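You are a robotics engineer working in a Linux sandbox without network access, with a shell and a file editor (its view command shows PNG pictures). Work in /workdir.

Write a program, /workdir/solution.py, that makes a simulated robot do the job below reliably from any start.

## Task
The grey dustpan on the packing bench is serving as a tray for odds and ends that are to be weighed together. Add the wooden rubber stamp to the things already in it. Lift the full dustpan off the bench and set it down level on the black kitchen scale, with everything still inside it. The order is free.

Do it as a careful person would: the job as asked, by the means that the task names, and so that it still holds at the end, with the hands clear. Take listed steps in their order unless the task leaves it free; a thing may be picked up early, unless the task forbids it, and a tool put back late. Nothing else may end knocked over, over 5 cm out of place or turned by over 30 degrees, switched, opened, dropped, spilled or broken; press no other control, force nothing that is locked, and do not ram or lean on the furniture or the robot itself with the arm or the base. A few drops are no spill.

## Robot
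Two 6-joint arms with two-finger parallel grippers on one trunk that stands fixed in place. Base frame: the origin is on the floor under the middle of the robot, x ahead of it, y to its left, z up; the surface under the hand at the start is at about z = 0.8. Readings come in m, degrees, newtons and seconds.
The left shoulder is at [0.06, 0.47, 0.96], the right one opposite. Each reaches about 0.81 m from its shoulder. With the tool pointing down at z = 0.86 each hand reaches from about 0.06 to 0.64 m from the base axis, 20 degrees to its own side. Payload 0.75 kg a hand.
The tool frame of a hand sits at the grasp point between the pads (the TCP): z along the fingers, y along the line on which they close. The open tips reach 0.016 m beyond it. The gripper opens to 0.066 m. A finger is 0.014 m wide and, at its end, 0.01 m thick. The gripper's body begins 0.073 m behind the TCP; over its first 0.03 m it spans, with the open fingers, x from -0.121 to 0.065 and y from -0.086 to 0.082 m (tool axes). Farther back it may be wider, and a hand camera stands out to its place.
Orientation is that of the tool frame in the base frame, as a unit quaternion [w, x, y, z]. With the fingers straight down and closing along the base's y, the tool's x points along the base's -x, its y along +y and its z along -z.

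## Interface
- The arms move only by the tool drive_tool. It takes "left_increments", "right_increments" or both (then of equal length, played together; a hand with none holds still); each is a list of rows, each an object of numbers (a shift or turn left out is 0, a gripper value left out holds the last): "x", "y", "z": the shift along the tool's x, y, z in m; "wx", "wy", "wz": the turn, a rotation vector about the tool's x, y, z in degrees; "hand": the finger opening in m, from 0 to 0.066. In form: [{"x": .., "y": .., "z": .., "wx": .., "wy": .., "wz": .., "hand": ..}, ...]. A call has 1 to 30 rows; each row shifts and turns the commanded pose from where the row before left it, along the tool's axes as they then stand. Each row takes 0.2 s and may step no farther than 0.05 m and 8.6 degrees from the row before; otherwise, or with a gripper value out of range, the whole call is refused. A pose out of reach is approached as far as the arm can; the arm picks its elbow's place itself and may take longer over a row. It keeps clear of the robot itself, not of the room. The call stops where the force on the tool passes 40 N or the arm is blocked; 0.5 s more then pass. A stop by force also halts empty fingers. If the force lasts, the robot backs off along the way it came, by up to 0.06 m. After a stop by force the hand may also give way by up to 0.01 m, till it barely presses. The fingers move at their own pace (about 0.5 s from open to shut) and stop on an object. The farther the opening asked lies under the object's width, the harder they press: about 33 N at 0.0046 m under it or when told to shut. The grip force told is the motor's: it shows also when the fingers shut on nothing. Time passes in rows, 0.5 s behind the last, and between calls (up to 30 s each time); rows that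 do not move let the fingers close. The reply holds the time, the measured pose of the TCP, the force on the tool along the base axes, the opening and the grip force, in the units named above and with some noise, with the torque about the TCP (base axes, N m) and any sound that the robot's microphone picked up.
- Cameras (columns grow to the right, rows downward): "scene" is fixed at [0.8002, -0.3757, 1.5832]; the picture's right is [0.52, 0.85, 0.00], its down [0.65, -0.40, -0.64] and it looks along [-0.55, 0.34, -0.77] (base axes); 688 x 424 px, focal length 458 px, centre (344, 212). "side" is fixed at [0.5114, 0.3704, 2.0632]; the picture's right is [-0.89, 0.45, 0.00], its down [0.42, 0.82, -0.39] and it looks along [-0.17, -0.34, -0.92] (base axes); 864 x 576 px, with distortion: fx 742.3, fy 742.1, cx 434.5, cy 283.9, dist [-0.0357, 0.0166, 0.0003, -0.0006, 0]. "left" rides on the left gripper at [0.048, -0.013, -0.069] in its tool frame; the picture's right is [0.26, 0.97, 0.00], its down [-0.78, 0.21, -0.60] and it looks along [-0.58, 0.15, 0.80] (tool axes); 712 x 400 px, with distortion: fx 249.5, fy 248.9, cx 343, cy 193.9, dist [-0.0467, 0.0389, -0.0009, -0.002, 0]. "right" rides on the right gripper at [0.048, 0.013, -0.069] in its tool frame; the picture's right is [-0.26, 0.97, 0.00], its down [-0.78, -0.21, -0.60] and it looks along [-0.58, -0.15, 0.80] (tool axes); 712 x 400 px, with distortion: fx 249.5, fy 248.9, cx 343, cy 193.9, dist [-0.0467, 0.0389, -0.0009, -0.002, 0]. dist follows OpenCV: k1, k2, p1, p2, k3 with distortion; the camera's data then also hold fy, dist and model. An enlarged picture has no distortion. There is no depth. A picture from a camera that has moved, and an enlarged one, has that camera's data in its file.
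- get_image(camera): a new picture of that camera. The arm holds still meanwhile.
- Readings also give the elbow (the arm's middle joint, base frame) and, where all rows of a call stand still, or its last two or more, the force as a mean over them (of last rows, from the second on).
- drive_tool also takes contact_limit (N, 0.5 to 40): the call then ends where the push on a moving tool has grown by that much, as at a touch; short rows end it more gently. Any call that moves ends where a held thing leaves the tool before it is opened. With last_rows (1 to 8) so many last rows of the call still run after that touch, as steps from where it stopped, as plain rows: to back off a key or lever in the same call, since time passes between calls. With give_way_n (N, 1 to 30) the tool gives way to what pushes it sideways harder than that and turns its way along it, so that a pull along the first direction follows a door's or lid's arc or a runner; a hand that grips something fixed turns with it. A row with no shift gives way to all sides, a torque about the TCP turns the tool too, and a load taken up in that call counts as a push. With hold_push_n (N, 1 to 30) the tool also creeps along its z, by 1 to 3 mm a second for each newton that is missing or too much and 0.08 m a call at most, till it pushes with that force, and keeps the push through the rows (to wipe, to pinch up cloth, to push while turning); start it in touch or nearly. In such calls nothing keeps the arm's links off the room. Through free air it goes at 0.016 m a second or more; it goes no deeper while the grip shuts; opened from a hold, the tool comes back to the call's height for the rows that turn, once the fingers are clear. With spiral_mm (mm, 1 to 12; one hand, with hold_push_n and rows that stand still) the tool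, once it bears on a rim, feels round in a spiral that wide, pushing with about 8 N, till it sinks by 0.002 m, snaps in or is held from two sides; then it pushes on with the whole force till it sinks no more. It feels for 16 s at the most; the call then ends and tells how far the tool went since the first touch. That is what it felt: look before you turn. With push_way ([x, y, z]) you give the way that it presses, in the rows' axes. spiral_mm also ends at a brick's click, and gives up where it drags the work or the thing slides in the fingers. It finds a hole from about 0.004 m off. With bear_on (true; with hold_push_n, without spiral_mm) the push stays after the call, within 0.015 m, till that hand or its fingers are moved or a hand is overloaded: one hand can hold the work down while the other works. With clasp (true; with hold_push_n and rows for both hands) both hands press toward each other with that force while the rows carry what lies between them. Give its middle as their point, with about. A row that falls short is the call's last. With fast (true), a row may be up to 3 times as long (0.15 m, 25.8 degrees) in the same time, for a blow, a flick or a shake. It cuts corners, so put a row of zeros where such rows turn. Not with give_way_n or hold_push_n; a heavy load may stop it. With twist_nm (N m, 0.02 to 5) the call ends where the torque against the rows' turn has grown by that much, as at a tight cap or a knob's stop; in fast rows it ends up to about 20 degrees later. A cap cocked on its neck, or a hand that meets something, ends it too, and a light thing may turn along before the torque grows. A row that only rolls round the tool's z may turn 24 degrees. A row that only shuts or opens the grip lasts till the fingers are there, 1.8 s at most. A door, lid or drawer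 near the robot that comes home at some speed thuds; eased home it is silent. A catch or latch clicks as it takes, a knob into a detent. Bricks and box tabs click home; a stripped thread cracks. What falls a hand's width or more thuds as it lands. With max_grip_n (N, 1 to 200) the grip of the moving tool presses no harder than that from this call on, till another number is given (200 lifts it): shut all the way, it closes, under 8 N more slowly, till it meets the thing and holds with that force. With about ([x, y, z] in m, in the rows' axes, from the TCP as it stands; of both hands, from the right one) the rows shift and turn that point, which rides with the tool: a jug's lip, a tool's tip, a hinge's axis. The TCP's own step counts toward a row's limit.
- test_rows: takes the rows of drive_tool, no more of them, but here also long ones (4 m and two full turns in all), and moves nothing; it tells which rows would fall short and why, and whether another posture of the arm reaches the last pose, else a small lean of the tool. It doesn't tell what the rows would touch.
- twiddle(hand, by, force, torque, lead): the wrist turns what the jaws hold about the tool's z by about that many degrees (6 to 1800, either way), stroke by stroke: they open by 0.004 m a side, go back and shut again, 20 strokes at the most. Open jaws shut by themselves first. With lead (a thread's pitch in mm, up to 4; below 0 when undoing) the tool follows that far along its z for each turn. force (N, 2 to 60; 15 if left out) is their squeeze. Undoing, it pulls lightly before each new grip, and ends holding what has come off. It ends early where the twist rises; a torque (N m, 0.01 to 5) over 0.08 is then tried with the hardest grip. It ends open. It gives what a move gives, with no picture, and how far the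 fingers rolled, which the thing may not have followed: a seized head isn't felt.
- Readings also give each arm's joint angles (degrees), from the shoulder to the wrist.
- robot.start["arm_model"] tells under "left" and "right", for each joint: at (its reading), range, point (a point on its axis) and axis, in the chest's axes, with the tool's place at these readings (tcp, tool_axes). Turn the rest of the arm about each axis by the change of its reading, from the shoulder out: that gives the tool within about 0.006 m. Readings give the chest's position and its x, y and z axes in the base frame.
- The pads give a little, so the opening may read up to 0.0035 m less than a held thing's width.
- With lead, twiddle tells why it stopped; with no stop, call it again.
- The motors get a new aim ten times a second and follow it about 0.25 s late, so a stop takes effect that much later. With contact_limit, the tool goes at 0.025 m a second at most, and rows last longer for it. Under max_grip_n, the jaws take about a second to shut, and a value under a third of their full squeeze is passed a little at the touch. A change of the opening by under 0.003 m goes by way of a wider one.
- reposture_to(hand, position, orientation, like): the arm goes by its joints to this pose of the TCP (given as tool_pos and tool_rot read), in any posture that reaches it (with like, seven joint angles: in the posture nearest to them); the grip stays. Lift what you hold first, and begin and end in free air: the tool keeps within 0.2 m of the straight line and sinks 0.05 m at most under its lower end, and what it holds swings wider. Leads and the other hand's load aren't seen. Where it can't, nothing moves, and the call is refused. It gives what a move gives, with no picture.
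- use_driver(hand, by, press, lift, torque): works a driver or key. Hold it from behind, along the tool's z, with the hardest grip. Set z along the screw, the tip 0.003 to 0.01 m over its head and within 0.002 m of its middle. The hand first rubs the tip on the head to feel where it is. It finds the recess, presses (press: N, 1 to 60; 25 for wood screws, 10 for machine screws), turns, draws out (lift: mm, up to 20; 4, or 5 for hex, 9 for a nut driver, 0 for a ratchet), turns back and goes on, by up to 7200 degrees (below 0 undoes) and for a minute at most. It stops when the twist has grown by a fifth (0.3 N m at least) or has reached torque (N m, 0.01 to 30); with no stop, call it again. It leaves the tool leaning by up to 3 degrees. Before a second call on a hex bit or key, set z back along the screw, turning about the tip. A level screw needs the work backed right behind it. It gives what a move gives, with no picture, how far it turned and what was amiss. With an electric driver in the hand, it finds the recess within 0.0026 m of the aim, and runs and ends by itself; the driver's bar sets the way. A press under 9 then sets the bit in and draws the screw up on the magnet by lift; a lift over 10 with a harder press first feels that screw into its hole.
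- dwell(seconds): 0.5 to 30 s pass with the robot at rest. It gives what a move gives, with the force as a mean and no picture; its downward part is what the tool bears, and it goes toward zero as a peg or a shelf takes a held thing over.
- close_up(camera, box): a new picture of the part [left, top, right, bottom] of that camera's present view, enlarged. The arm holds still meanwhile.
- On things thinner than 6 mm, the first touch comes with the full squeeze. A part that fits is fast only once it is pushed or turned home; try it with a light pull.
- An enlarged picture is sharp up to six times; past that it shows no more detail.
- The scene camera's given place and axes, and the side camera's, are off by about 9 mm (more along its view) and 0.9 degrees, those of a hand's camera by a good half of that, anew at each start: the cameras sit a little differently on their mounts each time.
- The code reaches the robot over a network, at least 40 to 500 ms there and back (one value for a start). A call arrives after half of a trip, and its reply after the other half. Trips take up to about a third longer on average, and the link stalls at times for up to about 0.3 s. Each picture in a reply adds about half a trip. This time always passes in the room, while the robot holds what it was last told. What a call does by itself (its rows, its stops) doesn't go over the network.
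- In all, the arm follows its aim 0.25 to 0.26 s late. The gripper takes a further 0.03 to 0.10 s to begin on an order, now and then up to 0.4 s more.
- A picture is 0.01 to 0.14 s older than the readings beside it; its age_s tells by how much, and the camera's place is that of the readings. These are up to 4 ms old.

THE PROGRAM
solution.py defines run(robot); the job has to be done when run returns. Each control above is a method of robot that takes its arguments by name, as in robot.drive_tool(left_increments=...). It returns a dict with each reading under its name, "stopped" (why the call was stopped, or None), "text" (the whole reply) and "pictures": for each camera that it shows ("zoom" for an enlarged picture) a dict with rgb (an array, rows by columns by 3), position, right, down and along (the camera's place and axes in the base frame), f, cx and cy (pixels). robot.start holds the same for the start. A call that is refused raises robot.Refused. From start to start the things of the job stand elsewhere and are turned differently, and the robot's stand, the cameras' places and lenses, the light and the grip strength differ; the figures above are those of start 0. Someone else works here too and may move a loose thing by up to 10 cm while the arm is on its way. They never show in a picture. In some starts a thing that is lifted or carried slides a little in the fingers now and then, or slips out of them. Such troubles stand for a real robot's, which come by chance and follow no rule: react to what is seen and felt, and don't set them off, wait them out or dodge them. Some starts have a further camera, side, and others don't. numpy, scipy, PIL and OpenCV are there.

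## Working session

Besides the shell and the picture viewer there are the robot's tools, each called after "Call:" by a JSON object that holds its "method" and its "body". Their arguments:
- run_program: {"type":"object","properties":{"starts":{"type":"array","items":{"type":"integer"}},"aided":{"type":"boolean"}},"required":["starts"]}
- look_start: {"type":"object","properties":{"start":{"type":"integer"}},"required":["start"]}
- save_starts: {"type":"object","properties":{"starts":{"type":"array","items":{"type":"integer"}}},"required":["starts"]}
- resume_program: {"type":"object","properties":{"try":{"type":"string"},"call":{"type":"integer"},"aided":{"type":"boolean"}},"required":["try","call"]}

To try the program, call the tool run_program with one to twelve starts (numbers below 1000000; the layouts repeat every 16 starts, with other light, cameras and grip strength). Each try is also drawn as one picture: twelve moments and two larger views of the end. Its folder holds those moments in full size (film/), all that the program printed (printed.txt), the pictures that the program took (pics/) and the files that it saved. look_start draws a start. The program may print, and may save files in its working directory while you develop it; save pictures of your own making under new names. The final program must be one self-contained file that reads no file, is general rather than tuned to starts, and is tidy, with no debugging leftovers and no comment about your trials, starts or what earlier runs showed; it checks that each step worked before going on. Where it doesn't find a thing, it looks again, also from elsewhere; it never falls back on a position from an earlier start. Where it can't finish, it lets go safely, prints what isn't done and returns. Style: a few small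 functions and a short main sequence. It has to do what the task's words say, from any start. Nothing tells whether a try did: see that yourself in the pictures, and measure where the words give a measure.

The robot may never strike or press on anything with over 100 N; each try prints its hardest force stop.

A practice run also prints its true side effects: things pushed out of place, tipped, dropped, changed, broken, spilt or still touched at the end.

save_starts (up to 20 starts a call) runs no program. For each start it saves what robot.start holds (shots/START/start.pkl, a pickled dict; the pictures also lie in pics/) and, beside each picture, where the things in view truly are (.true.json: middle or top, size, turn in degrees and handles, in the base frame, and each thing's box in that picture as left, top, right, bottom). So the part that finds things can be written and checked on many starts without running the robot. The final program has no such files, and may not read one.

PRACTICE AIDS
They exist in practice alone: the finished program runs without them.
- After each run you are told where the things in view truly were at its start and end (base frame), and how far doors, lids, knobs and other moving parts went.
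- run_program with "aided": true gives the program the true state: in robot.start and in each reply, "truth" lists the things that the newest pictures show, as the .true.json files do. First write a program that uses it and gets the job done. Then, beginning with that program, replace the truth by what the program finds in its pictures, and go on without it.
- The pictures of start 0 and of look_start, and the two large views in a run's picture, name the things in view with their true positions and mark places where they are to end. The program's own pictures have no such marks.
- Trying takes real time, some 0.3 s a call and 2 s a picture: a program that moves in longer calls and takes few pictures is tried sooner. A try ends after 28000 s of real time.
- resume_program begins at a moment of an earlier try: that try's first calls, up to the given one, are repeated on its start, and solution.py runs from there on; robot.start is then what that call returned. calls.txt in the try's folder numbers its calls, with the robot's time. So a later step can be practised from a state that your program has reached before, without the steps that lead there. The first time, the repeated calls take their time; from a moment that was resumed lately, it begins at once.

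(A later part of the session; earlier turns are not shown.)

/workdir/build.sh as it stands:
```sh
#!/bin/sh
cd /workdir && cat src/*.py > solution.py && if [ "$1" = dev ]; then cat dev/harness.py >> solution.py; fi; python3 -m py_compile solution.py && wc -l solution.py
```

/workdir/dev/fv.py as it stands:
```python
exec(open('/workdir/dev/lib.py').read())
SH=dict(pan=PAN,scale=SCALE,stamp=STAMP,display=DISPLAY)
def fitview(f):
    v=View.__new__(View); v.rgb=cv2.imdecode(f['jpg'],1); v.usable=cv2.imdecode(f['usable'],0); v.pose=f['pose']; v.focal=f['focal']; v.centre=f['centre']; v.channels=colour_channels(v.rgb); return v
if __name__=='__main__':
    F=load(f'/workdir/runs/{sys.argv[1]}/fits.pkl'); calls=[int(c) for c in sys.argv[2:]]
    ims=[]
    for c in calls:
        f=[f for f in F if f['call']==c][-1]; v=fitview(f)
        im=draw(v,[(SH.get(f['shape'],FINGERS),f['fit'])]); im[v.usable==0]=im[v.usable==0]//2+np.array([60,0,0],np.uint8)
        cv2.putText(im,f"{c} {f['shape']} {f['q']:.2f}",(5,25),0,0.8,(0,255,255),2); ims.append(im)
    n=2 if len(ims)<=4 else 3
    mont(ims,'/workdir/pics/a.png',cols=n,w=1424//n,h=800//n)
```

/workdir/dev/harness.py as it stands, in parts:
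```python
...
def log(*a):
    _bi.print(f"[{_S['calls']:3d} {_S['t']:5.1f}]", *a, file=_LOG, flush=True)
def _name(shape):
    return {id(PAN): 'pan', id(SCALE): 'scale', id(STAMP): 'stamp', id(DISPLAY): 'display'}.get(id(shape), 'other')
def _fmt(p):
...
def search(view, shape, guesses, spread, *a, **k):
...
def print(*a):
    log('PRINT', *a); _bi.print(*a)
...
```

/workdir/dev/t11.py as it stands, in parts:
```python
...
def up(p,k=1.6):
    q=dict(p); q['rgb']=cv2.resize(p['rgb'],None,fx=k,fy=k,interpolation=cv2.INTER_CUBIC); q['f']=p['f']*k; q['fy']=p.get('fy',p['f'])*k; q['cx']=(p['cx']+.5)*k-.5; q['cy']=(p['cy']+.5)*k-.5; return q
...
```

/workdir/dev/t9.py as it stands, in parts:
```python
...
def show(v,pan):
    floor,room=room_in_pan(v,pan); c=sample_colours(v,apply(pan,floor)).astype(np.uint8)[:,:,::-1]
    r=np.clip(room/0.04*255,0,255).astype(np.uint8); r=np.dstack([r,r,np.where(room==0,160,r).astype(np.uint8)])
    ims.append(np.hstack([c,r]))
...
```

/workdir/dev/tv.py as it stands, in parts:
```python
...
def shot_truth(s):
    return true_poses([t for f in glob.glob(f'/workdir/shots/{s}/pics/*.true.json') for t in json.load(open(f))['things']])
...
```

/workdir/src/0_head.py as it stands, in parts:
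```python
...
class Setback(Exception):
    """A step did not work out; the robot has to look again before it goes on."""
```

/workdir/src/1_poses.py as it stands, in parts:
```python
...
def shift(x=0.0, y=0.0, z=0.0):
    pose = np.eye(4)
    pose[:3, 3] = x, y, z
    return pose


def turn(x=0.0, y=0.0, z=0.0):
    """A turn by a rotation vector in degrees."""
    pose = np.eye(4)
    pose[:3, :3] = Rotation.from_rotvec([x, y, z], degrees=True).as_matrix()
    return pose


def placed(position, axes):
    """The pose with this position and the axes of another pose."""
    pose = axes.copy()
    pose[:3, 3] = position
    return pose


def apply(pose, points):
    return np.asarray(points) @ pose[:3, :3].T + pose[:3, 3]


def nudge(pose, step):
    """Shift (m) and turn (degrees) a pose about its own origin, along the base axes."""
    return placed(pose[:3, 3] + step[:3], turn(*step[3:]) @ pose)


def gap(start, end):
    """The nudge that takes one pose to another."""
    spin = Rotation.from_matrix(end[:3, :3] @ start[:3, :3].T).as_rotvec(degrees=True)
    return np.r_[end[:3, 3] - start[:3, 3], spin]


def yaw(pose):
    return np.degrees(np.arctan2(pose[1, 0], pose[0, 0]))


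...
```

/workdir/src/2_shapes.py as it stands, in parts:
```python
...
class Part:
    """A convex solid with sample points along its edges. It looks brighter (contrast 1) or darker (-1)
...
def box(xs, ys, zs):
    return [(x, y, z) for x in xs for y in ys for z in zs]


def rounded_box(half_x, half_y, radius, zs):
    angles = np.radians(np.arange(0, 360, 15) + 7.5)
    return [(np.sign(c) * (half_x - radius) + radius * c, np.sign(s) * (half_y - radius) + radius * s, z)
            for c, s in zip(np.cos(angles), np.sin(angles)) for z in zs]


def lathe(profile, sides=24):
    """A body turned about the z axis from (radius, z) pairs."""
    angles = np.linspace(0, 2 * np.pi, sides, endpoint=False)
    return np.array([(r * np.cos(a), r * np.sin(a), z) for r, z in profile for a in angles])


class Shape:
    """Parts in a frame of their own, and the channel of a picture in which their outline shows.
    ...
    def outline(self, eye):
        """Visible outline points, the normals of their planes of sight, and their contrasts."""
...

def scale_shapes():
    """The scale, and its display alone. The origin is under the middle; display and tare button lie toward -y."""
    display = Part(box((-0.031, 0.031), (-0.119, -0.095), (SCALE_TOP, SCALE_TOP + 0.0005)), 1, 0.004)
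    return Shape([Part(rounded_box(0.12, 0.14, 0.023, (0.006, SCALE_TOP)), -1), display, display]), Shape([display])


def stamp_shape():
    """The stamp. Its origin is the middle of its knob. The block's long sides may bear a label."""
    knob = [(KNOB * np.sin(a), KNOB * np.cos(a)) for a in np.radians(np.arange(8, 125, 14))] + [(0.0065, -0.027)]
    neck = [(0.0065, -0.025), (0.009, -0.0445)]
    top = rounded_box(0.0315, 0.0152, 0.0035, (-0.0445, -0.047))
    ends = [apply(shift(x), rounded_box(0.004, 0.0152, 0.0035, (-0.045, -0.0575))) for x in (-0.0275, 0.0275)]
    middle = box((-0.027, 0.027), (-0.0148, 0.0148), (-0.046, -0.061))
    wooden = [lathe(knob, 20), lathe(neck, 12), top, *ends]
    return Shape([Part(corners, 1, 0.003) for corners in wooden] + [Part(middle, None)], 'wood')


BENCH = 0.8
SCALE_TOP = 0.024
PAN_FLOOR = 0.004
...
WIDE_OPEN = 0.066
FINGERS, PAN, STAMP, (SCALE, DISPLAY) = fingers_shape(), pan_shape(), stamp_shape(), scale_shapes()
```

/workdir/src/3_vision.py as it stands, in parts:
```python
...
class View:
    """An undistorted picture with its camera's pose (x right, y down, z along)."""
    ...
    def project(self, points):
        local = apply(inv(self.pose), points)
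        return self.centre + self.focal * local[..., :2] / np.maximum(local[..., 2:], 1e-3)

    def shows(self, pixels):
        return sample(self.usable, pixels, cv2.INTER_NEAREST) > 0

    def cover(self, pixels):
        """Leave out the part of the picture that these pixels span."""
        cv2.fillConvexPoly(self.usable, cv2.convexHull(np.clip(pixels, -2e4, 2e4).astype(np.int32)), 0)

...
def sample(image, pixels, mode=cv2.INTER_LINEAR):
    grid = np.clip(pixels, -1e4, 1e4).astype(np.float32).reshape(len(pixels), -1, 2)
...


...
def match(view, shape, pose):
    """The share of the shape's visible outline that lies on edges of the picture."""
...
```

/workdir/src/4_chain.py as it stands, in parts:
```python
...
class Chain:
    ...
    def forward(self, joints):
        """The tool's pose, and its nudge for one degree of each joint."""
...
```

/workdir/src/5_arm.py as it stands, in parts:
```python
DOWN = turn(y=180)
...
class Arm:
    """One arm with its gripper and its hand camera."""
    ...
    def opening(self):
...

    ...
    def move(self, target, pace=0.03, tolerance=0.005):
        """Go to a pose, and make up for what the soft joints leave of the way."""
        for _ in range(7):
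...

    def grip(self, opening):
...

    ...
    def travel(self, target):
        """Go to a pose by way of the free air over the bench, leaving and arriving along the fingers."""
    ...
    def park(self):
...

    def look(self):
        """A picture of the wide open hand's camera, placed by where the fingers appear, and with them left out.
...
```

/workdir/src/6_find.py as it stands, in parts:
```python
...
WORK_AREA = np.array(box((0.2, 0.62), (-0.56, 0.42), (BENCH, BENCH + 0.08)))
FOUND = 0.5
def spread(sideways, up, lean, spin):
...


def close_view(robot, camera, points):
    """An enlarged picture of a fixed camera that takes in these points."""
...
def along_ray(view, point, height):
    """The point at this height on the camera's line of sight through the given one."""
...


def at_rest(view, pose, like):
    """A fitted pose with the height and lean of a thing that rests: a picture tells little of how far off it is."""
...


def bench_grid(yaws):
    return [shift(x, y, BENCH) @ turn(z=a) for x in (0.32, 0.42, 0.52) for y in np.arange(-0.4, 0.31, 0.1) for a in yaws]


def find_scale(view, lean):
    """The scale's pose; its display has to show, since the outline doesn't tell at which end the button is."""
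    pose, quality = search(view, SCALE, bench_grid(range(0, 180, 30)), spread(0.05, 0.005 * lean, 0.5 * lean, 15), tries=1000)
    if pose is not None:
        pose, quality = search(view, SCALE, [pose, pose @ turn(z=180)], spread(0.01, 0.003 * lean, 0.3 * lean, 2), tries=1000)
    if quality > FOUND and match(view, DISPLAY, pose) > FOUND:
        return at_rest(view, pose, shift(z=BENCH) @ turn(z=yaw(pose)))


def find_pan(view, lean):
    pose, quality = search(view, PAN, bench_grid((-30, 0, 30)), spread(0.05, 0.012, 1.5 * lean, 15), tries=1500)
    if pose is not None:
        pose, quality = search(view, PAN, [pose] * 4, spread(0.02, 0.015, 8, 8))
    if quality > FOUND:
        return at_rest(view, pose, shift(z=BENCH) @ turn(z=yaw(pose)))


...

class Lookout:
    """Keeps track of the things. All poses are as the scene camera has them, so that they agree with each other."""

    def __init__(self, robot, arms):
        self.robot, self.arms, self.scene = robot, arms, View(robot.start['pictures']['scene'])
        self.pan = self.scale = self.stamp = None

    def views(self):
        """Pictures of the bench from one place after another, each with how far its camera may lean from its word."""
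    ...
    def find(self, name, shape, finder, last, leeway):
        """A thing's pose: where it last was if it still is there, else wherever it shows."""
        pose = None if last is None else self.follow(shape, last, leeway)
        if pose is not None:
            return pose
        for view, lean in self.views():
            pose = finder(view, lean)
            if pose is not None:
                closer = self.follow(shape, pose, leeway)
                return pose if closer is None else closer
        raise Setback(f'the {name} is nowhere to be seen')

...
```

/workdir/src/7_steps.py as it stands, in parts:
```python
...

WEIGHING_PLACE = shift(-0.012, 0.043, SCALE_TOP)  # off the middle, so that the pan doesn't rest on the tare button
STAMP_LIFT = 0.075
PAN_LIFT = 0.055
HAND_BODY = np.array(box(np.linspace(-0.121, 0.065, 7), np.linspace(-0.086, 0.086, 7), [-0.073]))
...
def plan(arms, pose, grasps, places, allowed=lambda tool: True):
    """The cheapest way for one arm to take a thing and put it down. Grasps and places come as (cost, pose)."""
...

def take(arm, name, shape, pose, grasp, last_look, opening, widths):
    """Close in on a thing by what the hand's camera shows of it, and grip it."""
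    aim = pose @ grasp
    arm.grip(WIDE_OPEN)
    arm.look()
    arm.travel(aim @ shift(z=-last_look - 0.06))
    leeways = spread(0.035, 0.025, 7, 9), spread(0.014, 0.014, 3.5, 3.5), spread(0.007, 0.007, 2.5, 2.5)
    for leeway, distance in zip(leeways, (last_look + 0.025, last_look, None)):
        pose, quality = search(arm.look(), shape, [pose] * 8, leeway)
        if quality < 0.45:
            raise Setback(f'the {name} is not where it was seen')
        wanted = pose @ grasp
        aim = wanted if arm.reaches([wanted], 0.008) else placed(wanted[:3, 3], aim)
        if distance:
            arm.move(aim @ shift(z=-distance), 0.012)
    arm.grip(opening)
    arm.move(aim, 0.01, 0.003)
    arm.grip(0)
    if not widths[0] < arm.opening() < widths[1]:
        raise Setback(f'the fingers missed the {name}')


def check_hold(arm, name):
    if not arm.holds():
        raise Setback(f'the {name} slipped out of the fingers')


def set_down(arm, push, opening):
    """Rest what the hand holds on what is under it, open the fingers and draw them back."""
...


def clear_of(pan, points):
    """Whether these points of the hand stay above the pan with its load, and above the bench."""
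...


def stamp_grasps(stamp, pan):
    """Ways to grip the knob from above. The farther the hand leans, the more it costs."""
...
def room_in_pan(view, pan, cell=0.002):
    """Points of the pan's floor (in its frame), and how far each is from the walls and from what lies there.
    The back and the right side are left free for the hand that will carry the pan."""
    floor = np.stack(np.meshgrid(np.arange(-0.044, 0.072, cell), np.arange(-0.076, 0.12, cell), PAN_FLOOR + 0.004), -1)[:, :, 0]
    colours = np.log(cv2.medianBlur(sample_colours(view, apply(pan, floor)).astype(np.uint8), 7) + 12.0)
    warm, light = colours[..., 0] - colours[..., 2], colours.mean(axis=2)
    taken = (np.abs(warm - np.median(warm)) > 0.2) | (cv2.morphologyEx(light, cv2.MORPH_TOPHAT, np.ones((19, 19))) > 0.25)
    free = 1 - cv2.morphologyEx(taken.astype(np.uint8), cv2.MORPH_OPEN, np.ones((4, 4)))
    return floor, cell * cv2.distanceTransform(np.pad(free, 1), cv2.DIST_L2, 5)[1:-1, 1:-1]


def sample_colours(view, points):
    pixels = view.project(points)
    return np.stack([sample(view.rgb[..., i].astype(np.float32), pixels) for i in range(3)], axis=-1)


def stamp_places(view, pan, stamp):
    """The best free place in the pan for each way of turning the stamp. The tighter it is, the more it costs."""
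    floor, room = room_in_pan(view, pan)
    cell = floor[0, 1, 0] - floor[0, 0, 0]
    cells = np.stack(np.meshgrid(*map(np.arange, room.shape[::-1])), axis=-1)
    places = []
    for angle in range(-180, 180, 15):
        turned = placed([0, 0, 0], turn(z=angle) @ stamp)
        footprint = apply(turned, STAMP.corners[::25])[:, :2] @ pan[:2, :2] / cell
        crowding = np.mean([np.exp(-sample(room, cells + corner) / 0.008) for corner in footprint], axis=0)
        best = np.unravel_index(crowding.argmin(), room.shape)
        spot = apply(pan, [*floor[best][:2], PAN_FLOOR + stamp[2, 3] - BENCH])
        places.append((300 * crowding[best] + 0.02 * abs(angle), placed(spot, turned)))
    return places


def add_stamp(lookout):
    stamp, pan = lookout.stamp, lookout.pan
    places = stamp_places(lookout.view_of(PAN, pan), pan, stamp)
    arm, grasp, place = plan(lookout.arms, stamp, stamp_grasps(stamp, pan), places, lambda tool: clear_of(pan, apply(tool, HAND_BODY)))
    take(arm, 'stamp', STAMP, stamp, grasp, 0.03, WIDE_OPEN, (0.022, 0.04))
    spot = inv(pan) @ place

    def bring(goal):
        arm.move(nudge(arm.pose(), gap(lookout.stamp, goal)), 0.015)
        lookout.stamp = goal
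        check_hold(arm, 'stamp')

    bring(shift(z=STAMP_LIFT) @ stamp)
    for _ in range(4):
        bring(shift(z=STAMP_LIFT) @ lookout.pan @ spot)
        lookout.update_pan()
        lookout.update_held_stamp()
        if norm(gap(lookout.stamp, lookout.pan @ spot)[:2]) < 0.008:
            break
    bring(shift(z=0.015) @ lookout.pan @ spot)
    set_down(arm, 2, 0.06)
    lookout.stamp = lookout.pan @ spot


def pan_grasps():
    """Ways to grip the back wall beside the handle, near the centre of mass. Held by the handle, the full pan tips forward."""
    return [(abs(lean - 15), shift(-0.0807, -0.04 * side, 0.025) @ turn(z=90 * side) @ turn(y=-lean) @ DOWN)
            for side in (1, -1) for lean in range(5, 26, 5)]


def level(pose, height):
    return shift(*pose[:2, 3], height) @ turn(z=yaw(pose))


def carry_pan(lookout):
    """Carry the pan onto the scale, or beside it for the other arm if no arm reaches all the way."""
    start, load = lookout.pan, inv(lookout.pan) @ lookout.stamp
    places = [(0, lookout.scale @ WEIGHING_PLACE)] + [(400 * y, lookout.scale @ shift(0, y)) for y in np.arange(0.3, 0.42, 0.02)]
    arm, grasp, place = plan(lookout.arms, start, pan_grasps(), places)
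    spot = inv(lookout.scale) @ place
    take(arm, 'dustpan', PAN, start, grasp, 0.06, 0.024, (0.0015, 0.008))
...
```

View /workdir/runs/010_start10/film.png

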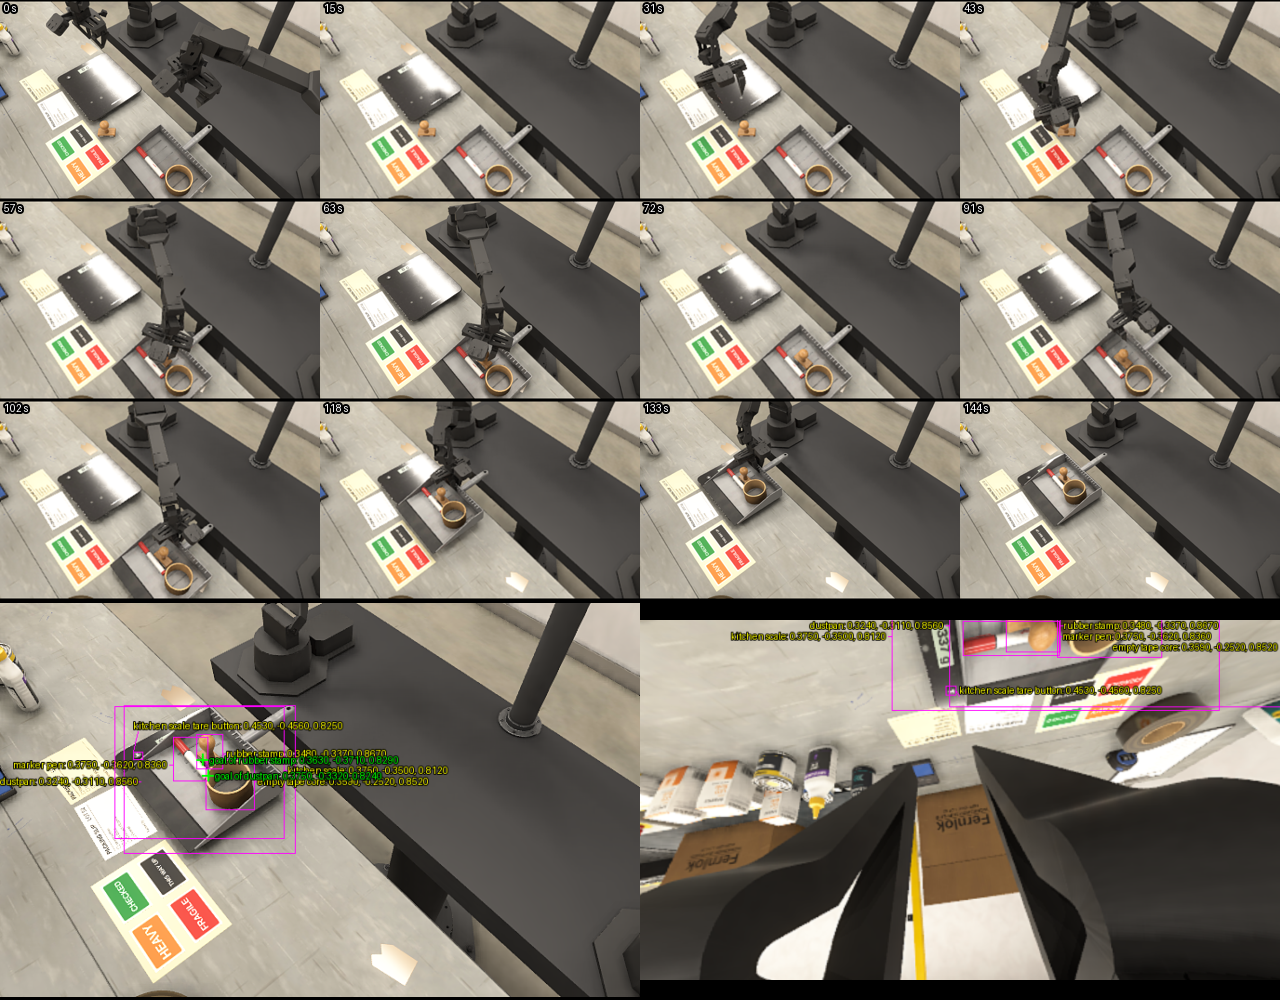

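```bash
cd /workdir; python3 - <<'E'
p='src/2_shapes.py'; s=open(p).read()
i=s.index('def scale_shapes'); j=s.index('def stamp_shape')
s=s[:i]+'''def scale_shapes():
    """The scale, and its display and tare button alone. The origin is under the middle; they lie toward -y.
    Parts that are listed more than once count for more."""
    display = Part(box((-0.031, 0.031), (-0.119, -0.095), (SCALE_TOP, SCALE_TOP + 0.0005)), 1, 0.004)
    button = Part(lathe([(0.0095, 0), (0.0095, 0.003)], 16) + [0.078, -0.106, SCALE_TOP], 0, 0.003)
    body = Part(rounded_box(0.12, 0.14, 0.023, (0.006, SCALE_TOP)), -1)
    top = Part(rounded_box(0.119, 0.139, 0.023, (SCALE_TOP - 0.0005, SCALE_TOP)))
    controls = [display] * 2 + [button] * 3
    return Shape([body, top] + controls), Shape(controls)


'''+s[j:]
s=s.replace('(SCALE, DISPLAY) =','(SCALE, CONTROLS) =')
open(p,'w').write(s)

p='src/6_find.py'; s=open(p).read()
i=s.index('def find_scale'); j=s.index('def find_pan')
s=s[:i]+'''def find_scale(view, lean):
    """The scale's pose. Its outline doesn't tell at which end the button is; the controls have to show."""
    pose, quality = search(view, SCALE, bench_grid(range(0, 180, 30)), spread(0.05, 0.01 * lean, 0.6 * lean, 15), tries=1000)
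    if pose is not None:
        pose, quality = search(view, SCALE, [pose, pose @ turn(z=180)] * 2, spread(0.012, 0.008 * lean, 0.5 * lean, 2), tries=1000)
    if quality > FOUND and match(view, CONTROLS, pose) > 0.15 + match(view, CONTROLS, pose @ turn(z=180)):
        return at_rest(view, pose, shift(z=BENCH) @ turn(z=yaw(pose)))


'''+s[j:]
s=s.replace('''def bench_grid(''','''def misjudged(view, pose, error):
    """A pose with an error (a nudge) in height and lean added to it, on the same line of sight."""
    return placed(along_ray(view, pose[:3, 3], pose[2, 3] + error[2]), nudge(pose, error))


def bench_grid(''')
i=s.index('class Lookout')
s=s[:i]+'''class Thing:
    """Where a thing is, and by how much each fixed camera misjudges its height and lean."""

    def __init__(self, name, shape, finder):
        self.name, self.shape, self.finder = name, shape, finder
        self.pose, self.errors = None, {}


class Lookout:
    """Keeps track of the things, as far as it can with one camera, the first in its list, so that their poses agree."""

    def __init__(self, robot, arms):
        self.robot, self.arms = robot, arms
        self.cameras = [camera for camera in ('scene', 'side') if camera in robot.start['pictures']]
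        self.pan, self.scale = Thing('dustpan', PAN, find_pan), Thing('scale', SCALE, find_scale)
        self.stamp = Thing('stamp', STAMP, find_stamp)

    def view_of(self, thing, margin=0.05):
        points = apply(thing.pose, thing.shape.corners)[:, None] + box(*[(-margin, margin)] * 3)
        view = close_view(self.robot, self.cameras[0], points.reshape(-1, 3))
        if thing is self.scale and self.pan.pose is not None:
            view.cover(view.project(apply(self.pan.pose, PAN.corners)))
        return view

    def follow(self, thing, hanging=False):
        """Look for a thing around where it should be, and tell whether it shows. A pose farther off has to fit clearly better."""
        view, error = self.view_of(thing), thing.errors.get(self.cameras[0])
        guess = thing.pose if error is None else misjudged(view, thing.pose, error)
        seen, quality = search(view, thing.shape, [guess] * 5, spread(0.035, 0.015, 6 if hanging else 2, 10))
        if error is not None:
            near = search(view, thing.shape, [guess] * 2, spread(0.012, 0.006 if hanging else 0.002, 0.7, 3), tries=1000)
            seen, quality = near if near[1] > quality - 0.04 else (seen, quality)
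        if quality <= FOUND * min(1, 2 * view.outline(thing.shape, guess)[-1].sum()):
            return False
        if hanging and error is not None:
            thing.pose = misjudged(view, seen, -error)
        else:
            thing.pose = at_rest(view, seen, thing.pose)
            thing.errors.setdefault(self.cameras[0], gap(thing.pose, seen) * [0, 0, 1, 1, 1, 0])
        return True

    def spot(self, thing, view, lean=1):
        """Look for a thing all over the bench, and tell whether it shows. The camera may lean so far from its word."""
        pose = thing.finder(view, lean)
        if pose is not None:
            thing.pose = pose
            self.follow(thing)
        return pose is not None

    def locate(self, thing):
        return thing.pose is not None and self.follow(thing) or self.spot(thing, close_view(self.robot, self.cameras[0], WORK_AREA))

    def find(self, thing):
        """Look for a thing from one place after another: with the fixed cameras, then with the hands' cameras."""
        if self.locate(thing) or any(self.spot(thing, close_view(self.robot, camera, WORK_AREA)) for camera in self.cameras[1:]):
            return
        for x, y, arm in itertools.product((0.3, 0.4), (0.28, 0.08), self.arms):
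            arm.grip(WIDE_OPEN)
            arm.travel(shift(x, np.copysign(y, arm.shoulder[1]), BENCH + 0.28) @ DOWN)
            view = arm.look()
            arm.park()
            if self.spot(thing, view, 5):
                return
        raise Setback(f'the {thing.name} is nowhere to be seen')

    def survey(self):
        """With the arms out of the way, find all three things."""
        for arm in self.arms:
            arm.park()
        for _ in range(len(self.cameras)):
            if self.locate(self.pan) and self.locate(self.scale):
                break
            self.cameras.append(self.cameras.pop(0))
        else:
            self.find(self.pan)
            self.find(self.scale)
        over_scale = np.all(np.abs((inv(self.scale.pose) @ self.pan.pose)[:2, 3]) < SCALE.corners.max(axis=0)[:2])
        view = View(self.robot.start['pictures'][self.cameras[0]])
        self.pan.pose = at_rest(view, self.pan.pose, level(self.pan.pose, BENCH + SCALE_TOP * over_scale))
        self.find(self.stamp)

    def stamp_in_pan(self):
        x, y, _ = apply(inv(self.pan.pose) @ self.stamp.pose, [0, 0, -0.04])
        return abs(x) < 0.085 and abs(y) < 0.12

    def pan_on_scale(self):
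        miss = gap(WEIGHING_PLACE, inv(self.scale.pose) @ self.pan.pose)
        return abs(miss[0]) < 0.025 and -0.015 < miss[1] < 0.02 and abs(miss[5]) < 10

    def load_colours(self, cell=0.002):
        """How much of the pan's floor is covered by things of each strong hue, in square metres."""
        floor = pan_floor((-0.078, 0.088), (-0.12, 0.12), cell)
        colours = sample_colours(self.view_of(self.pan), apply(self.pan.pose, floor))
        hue, saturation, _ = cv2.cvtColor(colours / np.median(colours, axis=(0, 1)), cv2.COLOR_RGB2HSV).reshape(-1, 3).T
        return np.bincount(np.round(hue[saturation > 0.4] / 30).astype(int) % 12, minlength=12) * cell ** 2


def pan_floor(xs, ys, cell):
    return np.stack(np.meshgrid(np.arange(*xs, cell), np.arange(*ys, cell), PAN_FLOOR + 0.004), axis=-1)[:, :, 0]


def sample_colours(view, points):
    pixels = view.project(points)
    return np.stack([sample(view.rgb[..., i].astype(np.float32), pixels) for i in range(3)], axis=-1)


'''
open(p,'w').write(s)

p='src/1_poses.py'; s=open(p).read()
s+='''def level(pose, height):
    """The pose upright at this height."""
    return shift(*pose[:2, 3], height) @ turn(z=yaw(pose))


'''
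open(p,'w').write(s)

p='src/7_steps.py'; s=open(p).read()
s=s.replace('shift(-0.012, 0.043, SCALE_TOP)','shift(0, 0.047, SCALE_TOP)').replace('STAMP_LIFT = 0.075','STAMP_LIFT = 0.072')
s=s.replace("def take(arm, name, shape, pose, grasp, last_look, opening, widths):","def take(arm, thing, grasp, last_look, opening, widths):")
s=s.replace("""    aim = pose @ grasp
    arm.grip(WIDE_OPEN)""","""    pose, aim = thing.pose, thing.pose @ grasp
    arm.grip(WIDE_OPEN)""").replace("search(arm.look(), shape, [pose]","search(arm.look(), thing.shape, [pose]").replace("the {name}","the {thing.name}").replace("def check_hold(arm, name)","def check_hold(arm, thing)")
s=s.replace("np.stack(np.meshgrid(np.arange(-0.044, 0.072, cell), np.arange(-0.076, 0.12, cell), PAN_FLOOR + 0.004), -1)[:, :, 0]","pan_floor((-0.044, 0.072), (-0.076, 0.12), cell)")
i=s.index('def sample_colours'); j=s.index('def stamp_places'); s=s[:i]+s[j:]
i=s.index('def add_stamp'); s=s[:i]+'''def add_stamp(lookout):
    stamp, pan = lookout.stamp, lookout.pan
    places = stamp_places(lookout.view_of(pan), pan.pose, stamp.pose)
    arm, grasp, place = plan(lookout.arms, stamp.pose, stamp_grasps(stamp.pose, pan.pose), places,
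                             lambda tool: clear_of(pan.pose, apply(tool, HAND_BODY)))
    spot = inv(pan.pose) @ place

    def bring(goal):
        arm.move(nudge(arm.pose(), gap(stamp.pose, goal)), 0.015)
        stamp.pose = goal
        check_hold(arm, stamp)

    take(arm, stamp, grasp, 0.03, WIDE_OPEN, (0.022, 0.04))
    lookout.follow(stamp)
    bring(shift(z=STAMP_LIFT) @ stamp.pose)
    for _ in range(3):
        bring(shift(z=STAMP_LIFT) @ pan.pose @ spot)
        lookout.locate(pan)
        lookout.follow(stamp)
        if norm(gap(stamp.pose, pan.pose @ spot)[:2]) < 0.012:
            break
    bring(shift(z=0.015) @ pan.pose @ spot)
    set_down(arm, 2, 0.06)
    stamp.pose = pan.pose @ spot


def pan_grasps():
    """Ways to grip the back wall beside the handle, near the centre of mass. Held by the handle, the full pan tips forward."""
    return [(abs(lean - 15), shift(-0.0807, -0.04 * side, 0.025) @ turn(z=90 * side) @ turn(y=-lean) @ DOWN)
            for side in (1, -1) for lean in range(5, 26, 5)]


def carry_pan(lookout):
    """Carry the pan onto the scale, or beside it for the other arm if no arm reaches all the way."""
    stamp, pan, scale = lookout.stamp, lookout.pan, lookout.scale
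    places = [(0, scale.pose @ WEIGHING_PLACE)] + [(400 * y, scale.pose @ shift(0, y)) for y in np.arange(0.3, 0.42, 0.02)]
    arm, grasp, place = plan(lookout.arms, pan.pose, pan_grasps(), places)
    spot, load = inv(scale.pose) @ place, inv(pan.pose) @ stamp.pose

    def bring(goal, tolerance):
        arm.move(goal @ inv(pan.pose) @ arm.pose(), 0.012, tolerance)
        pan.pose = goal
        check_hold(arm, pan)

    take(arm, pan, grasp, 0.06, 0.024, (0.0015, 0.008))
    lookout.locate(pan)
    lookout.locate(scale)
    bring(level(pan.pose, BENCH + PAN_LIFT), 0.008)
    for _ in range(6):
        lookout.follow(pan, hanging=True)
        if norm(gap(pan.pose, scale.pose)[:2]) > 0.2:
            lookout.locate(scale)
        way = gap(pan.pose, scale.pose @ spot)
        if norm(way[:2]) < 0.015:
            break
        bring(level(nudge(pan.pose, way * min(1, 0.16 / norm(way[:2]))), BENCH + PAN_LIFT), 0.008)
    bring(shift(z=0.012) @ scale.pose @ spot, 0.005)
    set_down(arm, 4, 0.026)
    pan.pose, stamp.pose = scale.pose @ spot, scale.pose @ spot @ load


def run(robot):
    arms = [Arm(robot, 'right'), Arm(robot, 'left')]
    lookout = Lookout(robot, arms)
    for _ in range(14):
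        try:
            lookout.survey()
            print('load', (lookout.load_colours() * 1e4).round())
            if not lookout.stamp_in_pan():
                add_stamp(lookout)
            elif not lookout.pan_on_scale():
                carry_pan(lookout)
            else:
                print('Done: the dustpan is on the scale, with the stamp in it.')
                return
        except (Setback, robot.Refused) as setback:
            print(f'Looking again, since {setback}.')
            lookout.stamp.pose = None
            for arm in arms:
                if arm.pose()[2, 3] < BENCH + 0.2:
                    set_down(arm, 3, min(arm.opening() + 0.026, WIDE_OPEN))
    print('Not done.')
'''
s=s.replace("print('load',","log('load',")
open(p,'w').write(s)
E
sed -i "s/id(DISPLAY): 'display'/id(CONTROLS): 'display'/" dev/harness.py; sed -i 's/display=DISPLAY/display=CONTROLS/' dev/fv.py
./build.sh dev
cat > dev/t12.py <<'E'
exec(open('/workdir/dev/t11.py').read().split("def disp")[0])
def one(a):
    s,cam=a; st=load(f'/workdir/shots/{s}/start.pkl'); v=View(up(st['pictures'][cam],1.3)); T=shot_truth(s); out=[]
    for k in sys.argv[2].split(','):
        p=globals()['find_'+k](v,1)
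        g=None if p is None else gap(T[k],p)
        if g is not None and k=='stamp': g[5]=(g[5]+90)%180-90; g[3:5]=0
        if g is None or norm(g[:2])>0.03 or norm(g[3:])>6: out.append((s,k,None if g is None else (g*[1e3,1e3,1e3,1,1,1]).round().tolist()))
    return out
with Pool(2) as P: print(sys.argv[1:],sum(P.map(one,[(s,sys.argv[1]) for s in eval(sys.argv[3])],1),[]))
E
export OMP_NUM_THREADS=1 OPENBLAS_NUM_THREADS=1; time python3 dev/t12.py scene scale 'range(60)'
```

```text
957 solution.py
['scene', 'scale', 'range(60)'] [(15, 'scale', [11.0, -28.0, 0.0, 0.0, 0.0, 0.0]), (25, 'scale', [-35.0, 2.0, 0.0, 0.0, 0.0, -1.0]), (28, 'scale', [-32.0, -8.0, 0.0, 0.0, 0.0, -0.0]), (32, 'scale', None), (39, 'scale', [15.0, 35.0, 0.0, 0.0, 0.0, 0.0]), (45, 'scale', [-17.0, -25.0, 0.0, 0.0, 0.0, -0.0])]
real	2m45.613s
user	5m11.759s
sys	0m11.604s
```

```bash
cd /workdir; sed -i 's/leeways = spread(0.035, 0.025, 7, 9)/leeways = spread(0.05, 0.025, 7, 10)/' src/7_steps.py; ./build.sh dev; cat > dev/sm.py <<'E'
import re,sys,glob
for d in sorted(glob.glob('/workdir/runs/'+sys.argv[1]+'*')):
    L=open(d+'/log.txt').read().split('\n'); q={}
    for l in L:
        m=re.search(r'fit (\w+) (\w+) q=([\d.]+)',l)
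        if m: q.setdefault(m[1]+('H' if m[2] in('left','right') else ''),[]).append(float(m[3]))
    plans=''.join(re.search(r'plan (\w)',l)[1].upper() for l in L if ' plan ' in l)
    tl=[int(m[1]) for l in L if 'fit pan s' in l for m in [re.search(r'tilt (\d+)',l)] if m]
    miss=[(l[1:4].strip(),round(max(abs(float(x)) for x in re.search(r'miss=\[([^\]]*)',l)[1].split()[:3]))) for l in L if 'miss=' in l]
    print(d[-14:].split('/')[-1],L[-2][:11],plans,' '.join(f'{k}{min(v):.2f}' for k,v in q.items()),'side' if any(' side q' in l for l in L) else '','tilt',max(tl or [0]),'miss',[m for m in miss if m[1]>8])
    for l in L:
        if ('PRINT' in l and 'Done:' not in l) or 'Error' in l: print('    ',re.sub(r'\(the readings.*|; the commanded.*|Looking again, since|arm was stopped: stopped','',l)[:140])
    if len(sys.argv)>2: print('    ',*[re.sub(r'\s+',' ',l[l.index('load')+4:]).replace('.','') for l in L if 'load' in l][::len(plans) or 1])
E
```

```text
957 solution.py
```

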